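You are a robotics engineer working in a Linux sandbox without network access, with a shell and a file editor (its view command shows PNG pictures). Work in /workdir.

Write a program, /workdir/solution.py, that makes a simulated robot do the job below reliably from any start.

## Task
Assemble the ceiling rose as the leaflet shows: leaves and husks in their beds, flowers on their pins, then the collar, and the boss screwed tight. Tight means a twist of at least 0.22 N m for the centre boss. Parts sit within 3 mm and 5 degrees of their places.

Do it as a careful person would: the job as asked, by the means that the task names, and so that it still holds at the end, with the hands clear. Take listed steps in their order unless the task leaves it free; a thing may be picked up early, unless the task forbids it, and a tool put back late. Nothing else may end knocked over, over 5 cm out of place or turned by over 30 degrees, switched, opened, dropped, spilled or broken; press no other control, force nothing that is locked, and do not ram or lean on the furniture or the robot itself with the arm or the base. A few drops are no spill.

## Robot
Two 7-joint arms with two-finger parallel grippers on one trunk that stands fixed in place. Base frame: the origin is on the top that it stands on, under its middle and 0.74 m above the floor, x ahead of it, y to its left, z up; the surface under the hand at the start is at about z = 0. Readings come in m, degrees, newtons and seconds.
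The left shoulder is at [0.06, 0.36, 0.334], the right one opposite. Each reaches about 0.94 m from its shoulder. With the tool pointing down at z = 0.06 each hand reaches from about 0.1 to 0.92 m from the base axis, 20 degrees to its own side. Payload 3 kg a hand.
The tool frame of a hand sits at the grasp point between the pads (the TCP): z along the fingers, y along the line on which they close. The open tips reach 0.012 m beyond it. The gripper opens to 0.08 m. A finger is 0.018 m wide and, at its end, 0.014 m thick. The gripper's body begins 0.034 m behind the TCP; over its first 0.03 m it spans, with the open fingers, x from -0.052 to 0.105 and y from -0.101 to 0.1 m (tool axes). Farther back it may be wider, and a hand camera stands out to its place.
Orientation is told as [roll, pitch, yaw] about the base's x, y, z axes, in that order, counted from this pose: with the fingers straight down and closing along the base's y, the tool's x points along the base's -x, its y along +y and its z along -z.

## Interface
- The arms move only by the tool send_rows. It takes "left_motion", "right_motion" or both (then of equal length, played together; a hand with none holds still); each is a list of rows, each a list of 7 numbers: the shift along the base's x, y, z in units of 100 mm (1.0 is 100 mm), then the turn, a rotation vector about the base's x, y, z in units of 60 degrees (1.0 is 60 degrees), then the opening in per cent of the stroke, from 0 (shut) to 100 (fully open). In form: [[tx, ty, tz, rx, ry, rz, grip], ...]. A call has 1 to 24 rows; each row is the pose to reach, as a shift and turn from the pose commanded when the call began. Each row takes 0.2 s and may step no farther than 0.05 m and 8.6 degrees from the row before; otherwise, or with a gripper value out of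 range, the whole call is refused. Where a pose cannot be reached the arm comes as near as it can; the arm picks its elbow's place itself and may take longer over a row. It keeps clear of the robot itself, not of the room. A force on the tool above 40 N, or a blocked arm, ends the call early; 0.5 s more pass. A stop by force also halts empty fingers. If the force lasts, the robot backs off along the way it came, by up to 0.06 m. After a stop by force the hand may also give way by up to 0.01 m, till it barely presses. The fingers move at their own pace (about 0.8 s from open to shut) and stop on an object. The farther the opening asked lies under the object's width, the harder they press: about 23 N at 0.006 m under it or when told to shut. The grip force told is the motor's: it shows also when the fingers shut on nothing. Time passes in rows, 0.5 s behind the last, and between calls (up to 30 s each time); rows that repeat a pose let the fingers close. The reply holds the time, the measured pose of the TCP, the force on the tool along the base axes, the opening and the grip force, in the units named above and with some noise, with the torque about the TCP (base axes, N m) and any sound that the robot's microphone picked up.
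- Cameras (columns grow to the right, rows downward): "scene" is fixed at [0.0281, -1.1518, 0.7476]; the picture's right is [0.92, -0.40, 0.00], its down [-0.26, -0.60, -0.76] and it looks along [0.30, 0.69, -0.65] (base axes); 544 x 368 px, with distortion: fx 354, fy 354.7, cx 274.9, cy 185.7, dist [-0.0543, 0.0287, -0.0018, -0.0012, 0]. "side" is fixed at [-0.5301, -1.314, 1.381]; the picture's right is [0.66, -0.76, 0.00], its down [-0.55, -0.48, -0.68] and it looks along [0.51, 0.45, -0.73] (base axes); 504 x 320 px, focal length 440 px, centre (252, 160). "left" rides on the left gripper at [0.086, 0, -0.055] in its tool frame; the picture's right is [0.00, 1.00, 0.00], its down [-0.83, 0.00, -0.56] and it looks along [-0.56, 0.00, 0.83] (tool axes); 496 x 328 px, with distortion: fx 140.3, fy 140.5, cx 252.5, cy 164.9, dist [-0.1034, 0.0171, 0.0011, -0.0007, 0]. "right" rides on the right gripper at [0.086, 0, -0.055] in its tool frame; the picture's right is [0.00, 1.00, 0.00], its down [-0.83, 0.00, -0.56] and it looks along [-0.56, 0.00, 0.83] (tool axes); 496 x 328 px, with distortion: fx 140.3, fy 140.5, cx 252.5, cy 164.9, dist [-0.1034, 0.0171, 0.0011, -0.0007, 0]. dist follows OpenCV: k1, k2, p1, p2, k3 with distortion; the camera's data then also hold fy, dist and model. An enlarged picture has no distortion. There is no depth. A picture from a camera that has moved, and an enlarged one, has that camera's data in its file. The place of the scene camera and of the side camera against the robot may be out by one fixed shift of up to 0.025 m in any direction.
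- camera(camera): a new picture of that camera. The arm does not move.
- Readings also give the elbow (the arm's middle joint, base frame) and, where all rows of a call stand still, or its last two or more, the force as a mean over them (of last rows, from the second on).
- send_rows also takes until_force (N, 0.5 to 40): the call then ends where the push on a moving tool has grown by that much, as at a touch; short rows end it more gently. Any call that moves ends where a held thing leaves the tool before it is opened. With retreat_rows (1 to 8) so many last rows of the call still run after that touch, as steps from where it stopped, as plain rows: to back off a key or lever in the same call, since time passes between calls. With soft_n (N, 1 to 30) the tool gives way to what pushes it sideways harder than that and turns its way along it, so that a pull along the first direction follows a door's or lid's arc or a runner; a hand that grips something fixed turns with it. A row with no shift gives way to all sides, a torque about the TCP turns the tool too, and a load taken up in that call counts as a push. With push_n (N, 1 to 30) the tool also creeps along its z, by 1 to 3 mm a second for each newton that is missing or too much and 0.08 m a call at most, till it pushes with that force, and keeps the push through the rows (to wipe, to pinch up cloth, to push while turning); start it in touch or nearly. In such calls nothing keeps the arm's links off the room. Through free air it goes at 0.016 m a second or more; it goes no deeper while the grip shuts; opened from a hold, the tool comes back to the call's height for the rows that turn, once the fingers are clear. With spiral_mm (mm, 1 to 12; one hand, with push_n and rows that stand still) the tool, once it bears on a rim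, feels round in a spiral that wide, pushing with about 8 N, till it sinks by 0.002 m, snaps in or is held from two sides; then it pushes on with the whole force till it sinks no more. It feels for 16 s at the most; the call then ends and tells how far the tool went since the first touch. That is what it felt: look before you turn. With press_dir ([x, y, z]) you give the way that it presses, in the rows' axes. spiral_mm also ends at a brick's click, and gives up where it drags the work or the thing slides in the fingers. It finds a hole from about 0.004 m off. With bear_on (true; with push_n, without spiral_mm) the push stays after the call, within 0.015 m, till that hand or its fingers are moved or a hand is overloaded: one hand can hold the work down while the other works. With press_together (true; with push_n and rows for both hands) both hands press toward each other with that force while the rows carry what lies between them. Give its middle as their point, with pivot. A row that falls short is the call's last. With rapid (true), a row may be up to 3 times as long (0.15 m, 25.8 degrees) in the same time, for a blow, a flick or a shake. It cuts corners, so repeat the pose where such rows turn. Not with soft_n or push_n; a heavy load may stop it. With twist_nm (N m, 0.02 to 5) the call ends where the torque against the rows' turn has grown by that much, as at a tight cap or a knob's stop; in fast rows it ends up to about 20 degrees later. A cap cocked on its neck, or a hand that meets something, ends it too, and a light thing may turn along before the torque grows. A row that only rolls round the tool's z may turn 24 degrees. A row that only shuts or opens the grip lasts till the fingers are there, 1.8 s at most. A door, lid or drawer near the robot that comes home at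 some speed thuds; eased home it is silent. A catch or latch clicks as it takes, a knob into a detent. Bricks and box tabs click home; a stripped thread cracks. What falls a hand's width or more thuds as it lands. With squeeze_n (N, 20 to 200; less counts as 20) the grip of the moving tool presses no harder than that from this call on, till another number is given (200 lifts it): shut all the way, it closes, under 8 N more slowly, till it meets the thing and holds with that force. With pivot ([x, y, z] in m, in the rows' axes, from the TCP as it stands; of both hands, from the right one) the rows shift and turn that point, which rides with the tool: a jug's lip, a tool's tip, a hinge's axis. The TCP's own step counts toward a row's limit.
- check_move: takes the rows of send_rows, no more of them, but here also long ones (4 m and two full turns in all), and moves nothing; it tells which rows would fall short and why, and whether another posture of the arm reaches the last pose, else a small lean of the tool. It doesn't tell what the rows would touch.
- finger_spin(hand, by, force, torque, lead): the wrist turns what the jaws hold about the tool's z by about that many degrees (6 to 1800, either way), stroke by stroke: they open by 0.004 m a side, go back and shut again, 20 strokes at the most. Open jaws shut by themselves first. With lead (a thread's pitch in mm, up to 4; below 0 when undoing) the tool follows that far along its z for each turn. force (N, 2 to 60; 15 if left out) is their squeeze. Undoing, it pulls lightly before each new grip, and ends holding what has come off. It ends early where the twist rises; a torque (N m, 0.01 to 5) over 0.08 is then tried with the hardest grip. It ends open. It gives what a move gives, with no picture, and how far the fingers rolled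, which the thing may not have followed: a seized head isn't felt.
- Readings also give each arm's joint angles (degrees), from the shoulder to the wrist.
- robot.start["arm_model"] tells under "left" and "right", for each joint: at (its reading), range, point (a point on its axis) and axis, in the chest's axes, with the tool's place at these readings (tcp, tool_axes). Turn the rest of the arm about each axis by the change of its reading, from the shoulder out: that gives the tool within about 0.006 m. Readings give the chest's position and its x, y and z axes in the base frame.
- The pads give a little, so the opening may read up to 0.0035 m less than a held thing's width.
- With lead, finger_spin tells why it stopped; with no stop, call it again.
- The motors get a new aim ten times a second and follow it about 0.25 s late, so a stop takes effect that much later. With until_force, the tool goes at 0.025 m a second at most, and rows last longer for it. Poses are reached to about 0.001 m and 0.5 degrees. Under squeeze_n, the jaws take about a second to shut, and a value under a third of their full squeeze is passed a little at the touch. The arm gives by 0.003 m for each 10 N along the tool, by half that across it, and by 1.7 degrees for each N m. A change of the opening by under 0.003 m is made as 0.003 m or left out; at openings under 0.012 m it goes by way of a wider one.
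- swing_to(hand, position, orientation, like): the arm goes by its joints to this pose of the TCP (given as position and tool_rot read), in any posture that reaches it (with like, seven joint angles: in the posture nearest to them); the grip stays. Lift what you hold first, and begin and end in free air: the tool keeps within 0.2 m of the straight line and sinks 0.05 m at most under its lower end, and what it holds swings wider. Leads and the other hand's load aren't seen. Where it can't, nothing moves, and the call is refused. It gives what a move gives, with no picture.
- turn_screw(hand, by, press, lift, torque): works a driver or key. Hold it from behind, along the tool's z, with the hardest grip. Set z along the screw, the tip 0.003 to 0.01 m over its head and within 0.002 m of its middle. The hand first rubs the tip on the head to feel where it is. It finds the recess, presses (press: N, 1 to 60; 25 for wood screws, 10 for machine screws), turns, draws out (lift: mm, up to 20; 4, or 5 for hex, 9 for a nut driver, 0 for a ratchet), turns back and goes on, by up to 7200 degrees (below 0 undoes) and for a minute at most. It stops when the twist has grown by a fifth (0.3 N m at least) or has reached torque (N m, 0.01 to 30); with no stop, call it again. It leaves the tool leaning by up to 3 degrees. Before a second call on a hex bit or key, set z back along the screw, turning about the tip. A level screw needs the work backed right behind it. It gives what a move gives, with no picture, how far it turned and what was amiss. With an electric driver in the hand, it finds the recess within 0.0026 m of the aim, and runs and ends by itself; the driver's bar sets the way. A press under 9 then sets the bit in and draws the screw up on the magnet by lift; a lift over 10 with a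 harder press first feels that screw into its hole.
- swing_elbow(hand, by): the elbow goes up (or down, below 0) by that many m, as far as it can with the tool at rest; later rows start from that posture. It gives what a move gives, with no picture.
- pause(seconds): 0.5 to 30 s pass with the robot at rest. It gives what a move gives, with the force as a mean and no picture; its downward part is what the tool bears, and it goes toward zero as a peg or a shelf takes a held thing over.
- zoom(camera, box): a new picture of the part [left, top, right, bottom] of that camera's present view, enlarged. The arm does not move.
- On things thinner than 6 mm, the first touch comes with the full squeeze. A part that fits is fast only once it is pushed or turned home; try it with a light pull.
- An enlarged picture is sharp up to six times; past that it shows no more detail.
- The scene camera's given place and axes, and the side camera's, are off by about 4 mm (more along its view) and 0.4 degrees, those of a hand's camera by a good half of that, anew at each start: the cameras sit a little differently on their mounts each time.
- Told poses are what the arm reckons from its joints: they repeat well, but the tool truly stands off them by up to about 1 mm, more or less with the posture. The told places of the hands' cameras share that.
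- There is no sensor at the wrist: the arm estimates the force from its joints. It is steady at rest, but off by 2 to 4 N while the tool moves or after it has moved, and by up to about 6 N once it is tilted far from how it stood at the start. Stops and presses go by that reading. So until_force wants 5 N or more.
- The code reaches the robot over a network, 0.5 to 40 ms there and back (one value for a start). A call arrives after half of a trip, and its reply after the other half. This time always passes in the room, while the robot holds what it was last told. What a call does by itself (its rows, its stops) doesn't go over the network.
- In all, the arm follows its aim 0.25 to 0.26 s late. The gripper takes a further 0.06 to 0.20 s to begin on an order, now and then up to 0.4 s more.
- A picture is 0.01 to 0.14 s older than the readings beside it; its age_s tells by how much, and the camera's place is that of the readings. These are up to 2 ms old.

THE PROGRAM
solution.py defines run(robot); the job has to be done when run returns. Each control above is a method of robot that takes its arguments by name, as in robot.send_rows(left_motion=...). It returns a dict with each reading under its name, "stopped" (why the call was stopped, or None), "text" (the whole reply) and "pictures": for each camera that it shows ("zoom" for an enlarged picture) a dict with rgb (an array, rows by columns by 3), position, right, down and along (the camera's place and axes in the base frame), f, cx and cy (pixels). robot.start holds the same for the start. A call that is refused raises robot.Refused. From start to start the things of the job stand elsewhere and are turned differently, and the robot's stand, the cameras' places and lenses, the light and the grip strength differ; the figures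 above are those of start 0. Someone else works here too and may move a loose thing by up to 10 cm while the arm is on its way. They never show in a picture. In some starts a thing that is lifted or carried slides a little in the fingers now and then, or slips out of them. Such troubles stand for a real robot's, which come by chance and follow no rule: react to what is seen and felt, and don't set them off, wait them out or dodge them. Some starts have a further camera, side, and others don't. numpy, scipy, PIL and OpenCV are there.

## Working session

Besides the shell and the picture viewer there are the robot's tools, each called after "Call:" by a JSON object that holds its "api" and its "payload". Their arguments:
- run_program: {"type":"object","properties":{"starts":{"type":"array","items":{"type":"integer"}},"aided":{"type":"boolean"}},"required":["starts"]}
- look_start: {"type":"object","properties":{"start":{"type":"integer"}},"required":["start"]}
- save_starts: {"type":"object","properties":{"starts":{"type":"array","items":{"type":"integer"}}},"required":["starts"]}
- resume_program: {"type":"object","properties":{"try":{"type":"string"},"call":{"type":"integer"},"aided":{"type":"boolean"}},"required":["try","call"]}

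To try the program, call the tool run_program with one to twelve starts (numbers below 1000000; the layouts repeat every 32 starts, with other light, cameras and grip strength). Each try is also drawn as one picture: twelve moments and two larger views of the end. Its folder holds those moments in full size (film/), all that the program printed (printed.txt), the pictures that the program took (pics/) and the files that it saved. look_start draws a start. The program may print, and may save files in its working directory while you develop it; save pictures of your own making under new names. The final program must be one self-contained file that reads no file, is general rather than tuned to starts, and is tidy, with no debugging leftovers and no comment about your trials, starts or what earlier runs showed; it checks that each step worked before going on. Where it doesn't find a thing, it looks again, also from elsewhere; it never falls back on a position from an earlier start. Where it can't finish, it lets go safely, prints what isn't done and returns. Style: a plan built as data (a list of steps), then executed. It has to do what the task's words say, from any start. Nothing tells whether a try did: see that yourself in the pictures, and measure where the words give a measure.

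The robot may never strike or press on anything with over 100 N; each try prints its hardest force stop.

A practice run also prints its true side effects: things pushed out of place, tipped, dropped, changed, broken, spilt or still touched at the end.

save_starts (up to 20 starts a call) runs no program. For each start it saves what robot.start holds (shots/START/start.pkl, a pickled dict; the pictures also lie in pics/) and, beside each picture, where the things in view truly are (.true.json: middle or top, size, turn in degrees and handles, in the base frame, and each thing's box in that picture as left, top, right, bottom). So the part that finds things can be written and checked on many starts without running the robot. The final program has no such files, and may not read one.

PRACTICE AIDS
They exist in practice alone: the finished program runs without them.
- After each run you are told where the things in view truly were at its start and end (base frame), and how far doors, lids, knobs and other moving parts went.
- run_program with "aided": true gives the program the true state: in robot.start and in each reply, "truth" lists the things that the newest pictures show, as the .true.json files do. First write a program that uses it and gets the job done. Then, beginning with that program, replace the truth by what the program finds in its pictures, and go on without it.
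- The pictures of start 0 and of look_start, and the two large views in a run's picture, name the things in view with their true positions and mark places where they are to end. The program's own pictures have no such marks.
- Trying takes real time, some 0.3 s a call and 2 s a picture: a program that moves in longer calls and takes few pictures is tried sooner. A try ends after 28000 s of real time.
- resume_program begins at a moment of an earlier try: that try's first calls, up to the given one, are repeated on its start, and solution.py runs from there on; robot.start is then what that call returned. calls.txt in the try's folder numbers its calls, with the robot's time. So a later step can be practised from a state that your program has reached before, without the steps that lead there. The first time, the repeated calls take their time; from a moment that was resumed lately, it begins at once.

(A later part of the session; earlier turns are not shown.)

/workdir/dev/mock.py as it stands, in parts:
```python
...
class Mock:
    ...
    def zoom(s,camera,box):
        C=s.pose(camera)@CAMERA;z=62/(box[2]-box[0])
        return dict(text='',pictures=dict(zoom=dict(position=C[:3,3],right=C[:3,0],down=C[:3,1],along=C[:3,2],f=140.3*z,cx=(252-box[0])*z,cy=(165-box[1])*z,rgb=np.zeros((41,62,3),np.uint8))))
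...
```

```bash
cd /workdir/dev && cat meas.py && cat endm.py && python3 meas.py <<'EOF'
259 331 51 -177;293 -22 -117;401 16 -27;434 117 -57;249 47 -177;335 -28 -87;441 -5 63;376 -18 -57;261 86 153;324 173 -177;412 56 3;265 8 -147;227 -16 4;369 124 63;397 94 33;338 -72 3
244 342 185 -91;412 143 -31;380 117 -62;406 290 89;271 228 148;304 256 119;401 78 -152;270 146 -152;382 253 59;282 294 -151;339 102 -91;264 187 179;465 182 89;414 225 28;301 119 -121;278 81 -152
253 289 -219 0;330 -149 60;359 -180 30;182 -157 180;248 -149 119;221 -179 149;396 -159 -120;208 -219 179;289 -141 90;395 -282 119;372 -219 0;221 -258 -151;291 -96 0;329 -291 -61;358 -259 -31;182 -280 -61
258 331 201 -90;403 161 -30;371 134 -60;393 94 29;330 282 91;369 269 61;207 200 -89;331 118 -89;290 269 120;269 307 91;402 242 31;251 201 -179;453 202 151;260 158 -150;292 133 -119;391 307 90
260 345 -339 -88;273 -301 152;387 -405 -58;223 -344 91;276 -382 -148;424 -336 2;280 -235 -148;415 -297 31;304 -273 122;403 -231 -87;419 -377 -28;383 -269 62;469 -335 -28;343 -256 92;309 -409 -118;288 -448 152
262 285 -102 -175;366 -95 5;357 -136 -26;185 -172 125;204 -109 -175;215 -69 155;396 -155 -56;332 -169 -56;351 -58 34;276 20 -56;321 -29 64;292 -180 -86;387 -32 124;239 -35 124;279 -25 94;296 -225 4
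245 313 79 -93;386 117 28;356 145 57;379 182 -33;241 41 -152;277 148 117;370 -31 -152;309 -3 -93;271 13 -123;436 73 87;317 161 88;391 76 -3;257 188 148;244 123 148;234 82 177;247 -25 148
248 334 101 -91;336 183 88;256 103 179;270 -5 89;264 144 148;296 170 119;393 -7 -91;262 62 -151;413 99 -2;457 97 149;407 141 28;375 168 59;275 210 -92;404 58 -31;372 32 -61;211 104 29
250 355 -65 -90;283 -106 -150;394 2 60;231 -65 150;354 17 90;433 -65 0;416 41 -30;426 -108 -30;316 3 120;478 -65 -31;426 -23 30;276 -66 179;416 -172 -30;284 -24 150;394 -134 -60;294 -172 29
256 333 -403 -178;372 -331 62;400 -360 31;328 -280 -118;289 -334 122;401 -440 -29;438 -338 62;375 -473 -58;265 -444 -148;441 -462 -178;415 -400 2;335 -481 -88;228 -468 121;293 -476 -118;263 -365 152;336 -525 62
266 321 -410 -91;320 -492 -91;282 -342 119;258 -517 -91;321 -329 89;362 -343 59;445 -412 89;249 -450 -151;399 -412 -1;261 -304 -90;393 -370 29;281 -478 -120;382 -518 29;251 -368 149;359 -480 -61;384 -305 -31
267 324 -421 -82;400 -452 -22;245 -431 -172;370 -307 -22;247 -389 158;293 -494 -112;277 -534 38;388 -370 37;371 -483 -52;446 -404 38;335 -502 -82;401 -411 8;248 -324 -23;259 -471 -142;353 -348 68;399 -518 -82
EOF
python3 endm.py 043 1 e1; ls -la /workdir/view/e1.png
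```

```text
import sys,numpy as np
# each line: start, plate x y turn, then leaf/husk/flower in turn as x y turn (mm, degrees)
for line in sys.stdin:
    v=[float(t) for t in line.replace(';',' ').split()]
    if not v: continue
    s,p,rest=v[0],v[1:4],np.reshape(v[4:],(-1,3)); wd=wa=0
    for i,(x,y,a) in enumerate(rest):
        r,o=[(82,0),(79,30),(123,30)][i%3]
        b=p[2]+o+60*np.arange(6)
        d=np.hypot(p[0]+r*np.cos(np.radians(b))-x,p[1]+r*np.sin(np.radians(b))-y);k=d.argmin()
        da=abs((a-b[k]+180)%360-180) if i%3<2 else abs((a-p[2]+30)%60-30)
        wd=max(wd,d[k]);wa=max(wa,da)
    print(int(s),len(rest),'parts: worst %.1f mm, %.0f deg'%(wd,wa))
import sys,cv2,glob,numpy as np
run=sys.argv[1]; k=int(sys.argv[2]); ims=[]
for d in sorted(glob.glob(f'/workdir/runs/{run}_start*')):
    f=sorted(glob.glob(d+'/pics/*.png'),key=lambda p:int(p.split('/')[-1].split('_')[0]))[-k]
    im=cv2.imread(f); im=cv2.resize(im,(400,300),interpolation=cv2.INTER_AREA)
    cv2.putText(im,d.split('start')[-1]+' '+f.split('/')[-1],(4,14),0,.45,(0,255,255),1); ims.append(im)
while len(ims)%4: ims.append(np.zeros_like(ims[0]))
cv2.imwrite(f'/workdir/view/{sys.argv[3]}.png',np.vstack([np.hstack(ims[i:i+4]) for i in range(0,len(ims),4)]))
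259 15 parts: worst 1.1 mm, 1 deg
244 15 parts: worst 1.9 mm, 1 deg
253 15 parts: worst 2.0 mm, 1 deg
258 15 parts: worst 2.0 mm, 1 deg
260 15 parts: worst 1.7 mm, 1 deg
262 15 parts: worst 1.9 mm, 1 deg
245 15 parts: worst 1.4 mm, 1 deg
248 15 parts: worst 1.9 mm, 1 deg
250 15 parts: worst 2.0 mm, 1 deg
256 15 parts: worst 1.8 mm, 1 deg
266 15 parts: worst 1.7 mm, 1 deg
267 15 parts: worst 1.7 mm, 1 deg
-rw-r--r-- 1 agent agent 2129540 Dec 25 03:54 /workdir/view/e1.png
```

View /workdir/view/e1.png

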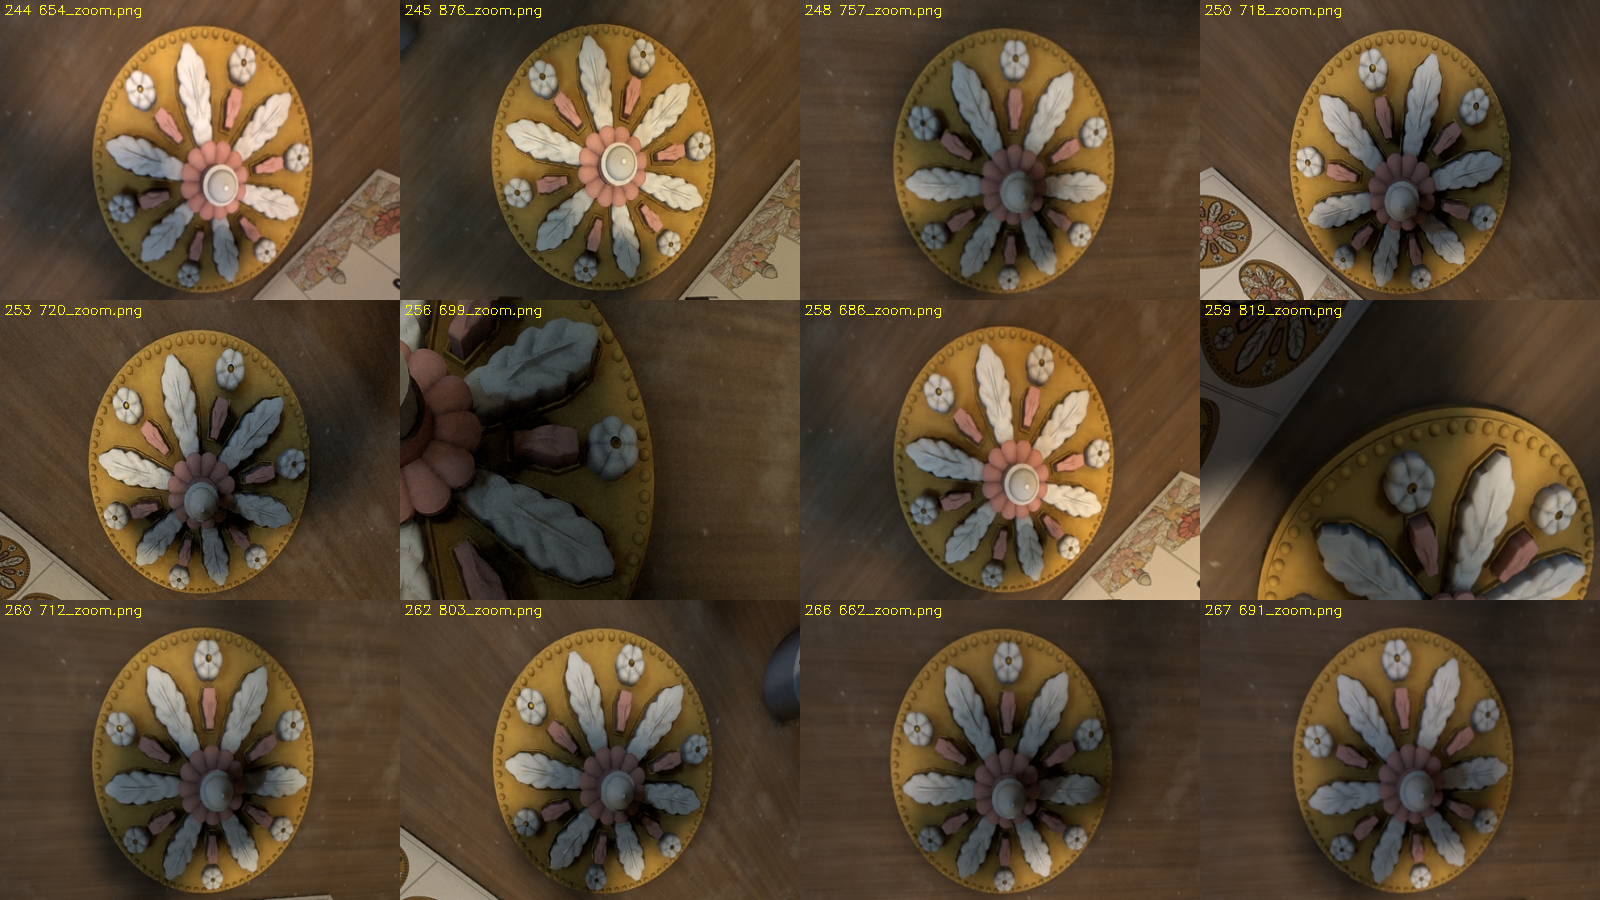

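View /workdir/runs/043_start245/film.png

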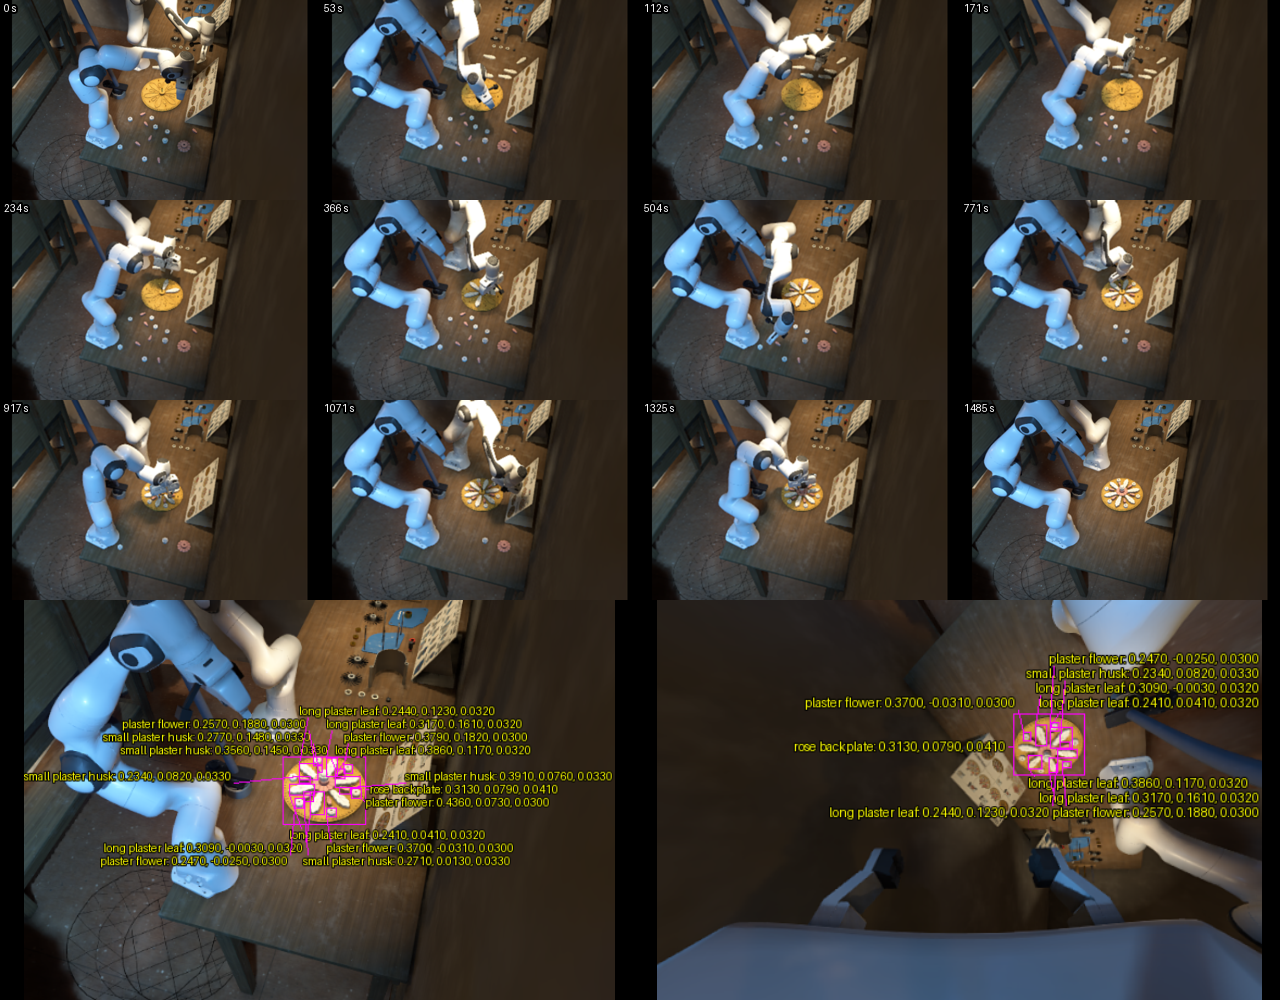

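```bash
cd /workdir/runs && for d in 042_start* 043_start*; do echo "== $d: $(grep -c finger_spin $d/calls.txt) spins; $(grep finger_spin $d/calls.txt | tail -n 1 | cut -c1-260)"; done; grep -n "def spin" -A22 /workdir/solution.py; for d in 042_start* 043_start*; do sed "s/^/$d: /" $d/printed.txt; done | grep -v "assembled" | cut -c1-140
```

```text
== 042_start236: 5 spins; 631 1181.9 s finger_spin
== 042_start237: 5 spins; 609 1119.1 s finger_spin
== 042_start238: 5 spins; 688 1343.0 s finger_spin
== 042_start239: 5 spins; 579 1070.0 s finger_spin
== 042_start240: 5 spins; 619 1142.0 s finger_spin
== 042_start241: 5 spins; 639 1202.2 s finger_spin
== 042_start242: 5 spins; 658 1271.6 s finger_spin
== 042_start243: 5 spins; 684 1240.6 s finger_spin
== 042_start249: 5 spins; 743 1453.5 s finger_spin
== 042_start255: 5 spins; 627 1170.5 s finger_spin
== 042_start261: 5 spins; 627 1170.6 s finger_spin
== 042_start264: 6 spins; 662 1291.8 s finger_spin
== 043_start244: 5 spins; 585 1061.2 s finger_spin
== 043_start245: 5 spins; 795 1467.5 s finger_spin
== 043_start248: 6 spins; 664 1302.3 s finger_spin
== 043_start250: 5 spins; 648 1185.1 s finger_spin
== 043_start253: 5 spins; 650 1248.1 s finger_spin
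== 043_start256: 5 spins; 618 1117.0 s finger_spin
== 043_start258: 5 spins; 613 1130.2 s finger_spin
== 043_start259: 5 spins; 719 1389.4 s finger_spin
== 043_start260: 5 spins; 638 1215.8 s finger_spin
== 043_start262: 5 spins; 718 1313.6 s finger_spin
== 043_start266: 5 spins; 589 1144.2 s finger_spin
== 043_start267: 5 spins; 617 1130.8 s finger_spin
1133:    def spin(self, degrees):
1134-        """Turn the boss between the fingers. Gives its way along the thread (mm) and what stopped it."""
1135-        reply = self.call("finger_spin", hand=self.side, by=degrees, force=20, torque=TIGHT,
1136-                          lead=float(np.copysign(THREAD_PITCH, degrees)))
1137-        return float(reply["fingers rolled"]) / 360 * THREAD_PITCH, reply["stopped"] or ""
1138-
1139-    def swing(self, joints):
1140-        pose = link_poses(self.side, joints)[6]
1141-        angles = Rotation.from_matrix(pose[:3, :3] @ POINTING_DOWN).as_euler("xyz", degrees=True)
1142-        try:
1143-            reply = self.call("swing_to", hand=self.side, position=pose[:3, 3].tolist(),
1144-                              orientation=angles.tolist(), like=np.asarray(joints, float).tolist())
1145-        except self.robot.Refused:
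1146-            return False
1147-        if reply["stopped"]:
1148-            raise Setback(f"the {self.side} arm was stopped on its way: {reply['stopped']}")
1149-        return True
1150-
1151-    def lead(self, joints):
1152-        """Go to a posture in short stages, where one long swing is refused."""
1153-        start = self.read("joint angles")
1154-        path = np.linspace(start, joints, int(abs(joints - start).max() / 4) + 2)[1:]
1155-        for stage in np.array_split(path, len(path) // 6 + 1):
042_start238: fit leaf 1: a leaf has slipped out of the fingers
042_start238: fit flower 6: a flower does not sit in its place
042_start240: fit flower 4: a flower has escaped the fingers
042_start241: fit husk 3: the right arm finds no free way
042_start241: set the boss on the stud: a boss has escaped the fingers
042_start242: fit leaf 5: the left arm does not reach down there
042_start243: fit flower 4: a flower is not where it was
042_start243: check leaves, husks and flowers: a flower does not sit in its place
042_start249: fit leaf 1: a leaf has slipped out of the fingers
042_start249: solution.py:1543: UserWarning: Gimbal lock detected. Setting third angle to zero since it is not possible to uniquely determin
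042_start249:   arm.travel(joints, solids)
042_start249: fit leaf 6: a leaf has slipped out of the fingers
042_start264: fit leaf 5: a leaf has slipped out of the fingers
042_start264: fit the collar: a collar is not where it was
043_start245: fit flower 1: a flower has slipped out of the fingers
043_start245: fit flower 2: a flower has slipped out of the fingers
043_start245: fit flower 5: a flower does not sit in its place
043_start245: fit the collar: a collar does not sit in its place
043_start248: fit leaf 4: a leaf has slipped out of the fingers
043_start248: fit husk 6: the left arm finds no free way
043_start250: fit flower 5: a flower has escaped the fingers
043_start253: set the boss on the stud: a boss has escaped the fingers
043_start258: fit husk 4: a husk has to be taken another way
043_start259: fit leaf 3: the left arm does not reach down there
043_start259: fit leaf 5: a leaf has slipped out of the fingers
043_start259: fit flower 6: the left arm does not reach down there
043_start259: fit flower 6: the right arm does not reach down there
043_start259: fit flower 6: the left arm does not reach down there
043_start259: fit flower 6: the right arm finds no free way
043_start259: fit flower 6: the left arm does not reach down there
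043_start260: set the boss on the stud: a boss has escaped the fingers
043_start262: fit leaf 2: a leaf has slipped out of the fingers
043_start262: fit leaf 5: a leaf has slipped out of the fingers
043_start262: fit leaf 6: a leaf has slipped out of the fingers
043_start262: fit husk 4: a husk has to be taken another way
043_start267: fit flower 3: a flower has escaped the fingers
```

```bash
cd /workdir/runs && grep -n "^TIGHT" /workdir/solution.py; python3 - <<'EOF'
import cv2,glob,numpy as np
rows=[]
for s in (256,259):
    fs=sorted(glob.glob(f'043_start{s}/pics/*zoom.png'),key=lambda p:int(p.split('/')[-1].split('_')[0]))[-8:]
    ims=[]
    for f in fs:
        im=cv2.resize(cv2.imread(f),(400,300),interpolation=cv2.INTER_AREA)
        cv2.putText(im,f'{s} '+f.split('/')[-1],(4,14),0,.45,(0,255,255),1); ims.append(im)
    rows+= [np.hstack(ims[:4]),np.hstack(ims[4:])]
cv2.imwrite('/workdir/view/e2.png',np.vstack(rows))
EOF
cat 042_start*/printed.txt 043_start*/printed.txt | sed 's/^[^:]*: //' | sort | uniq -c | sort -rn | cut -c1-100; cmp /tmp/solution_v26.py /workdir/solution.py && echo same
```

```text
1065:TIGHT = 0.35    # N m: what the boss needs, with a margin for the error of the reading
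     24 The rose is assembled.
      9 a leaf has slipped out of the fingers
      5 the left arm does not reach down there
      3 a flower has escaped the fingers
      3 a flower does not sit in its place
      3 a boss has escaped the fingers
      2 the right arm finds no free way
      2 a husk has to be taken another way
      2 a flower has slipped out of the fingers
      1 the right arm does not reach down there
      1 the left arm finds no free way
      1 solution.py:1543: UserWarning: Gimbal lock detected. Setting third angle to zero since it is
      1 a flower is not where it was
      1 a collar is not where it was
      1 a collar does not sit in its place
      1   arm.travel(joints, solids)
same
```

View /workdir/view/e2.png

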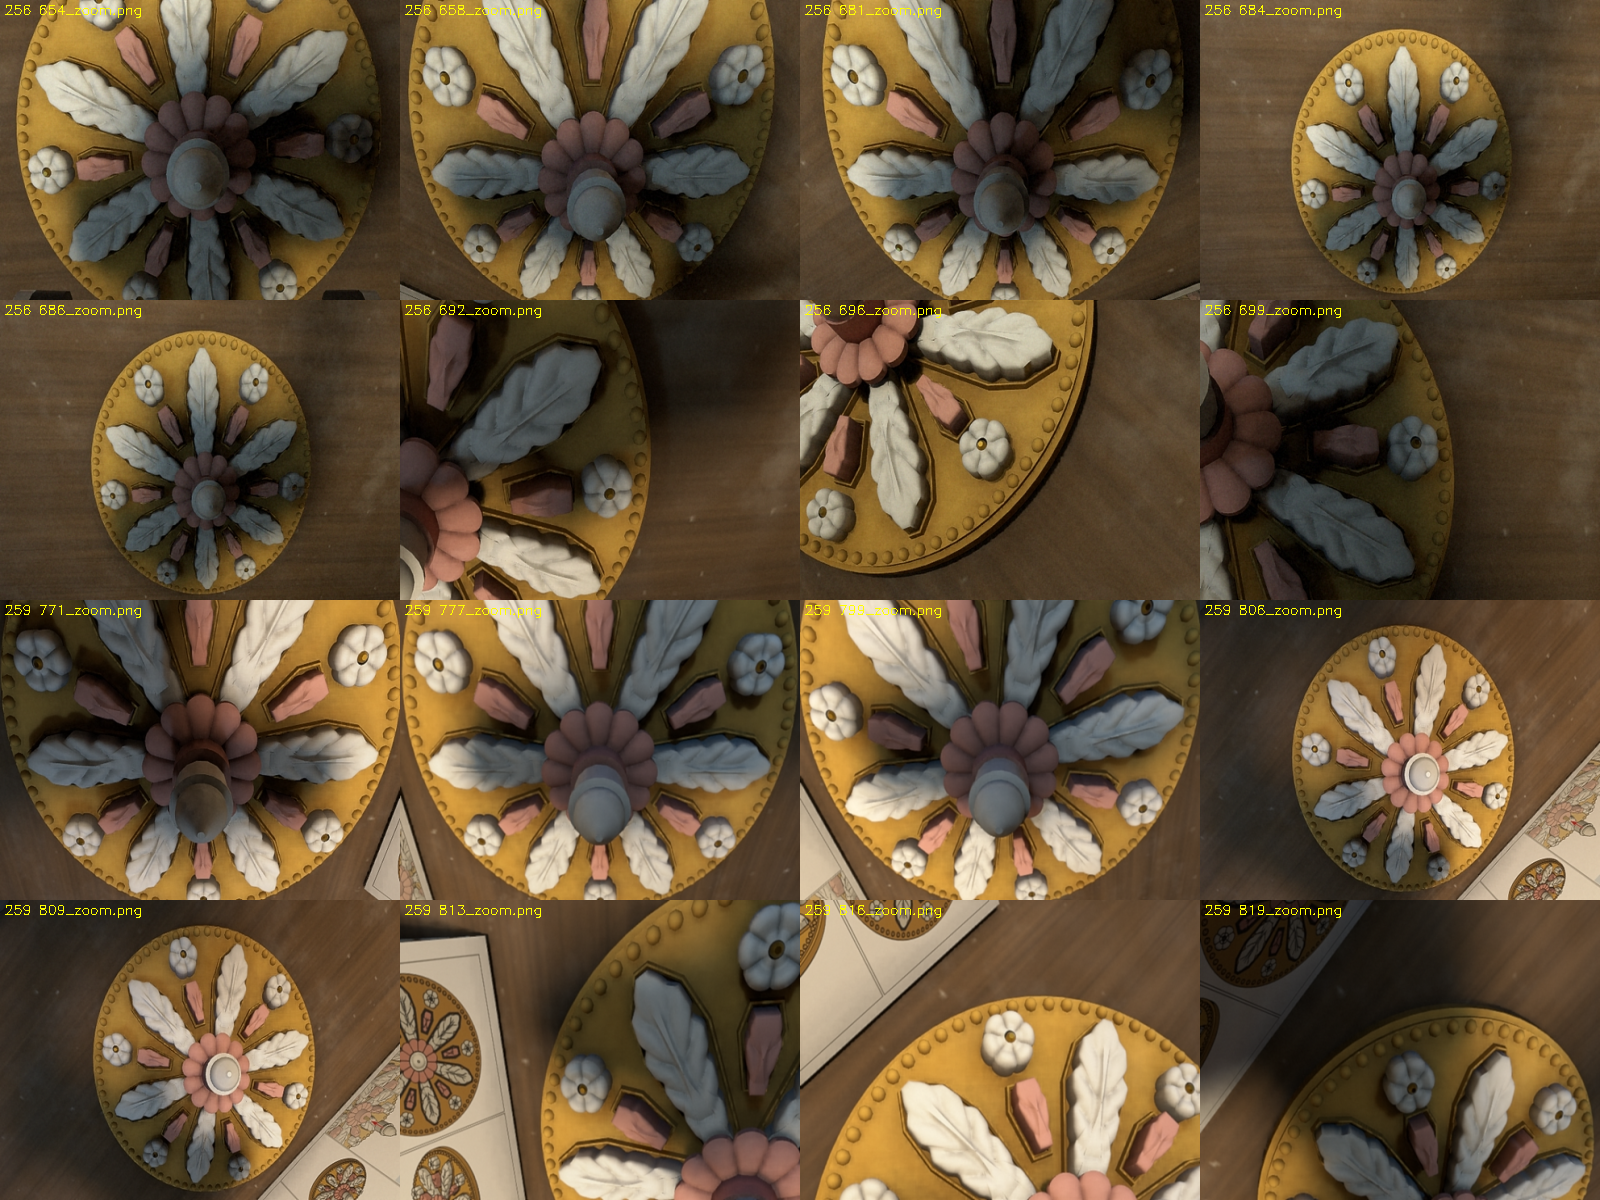

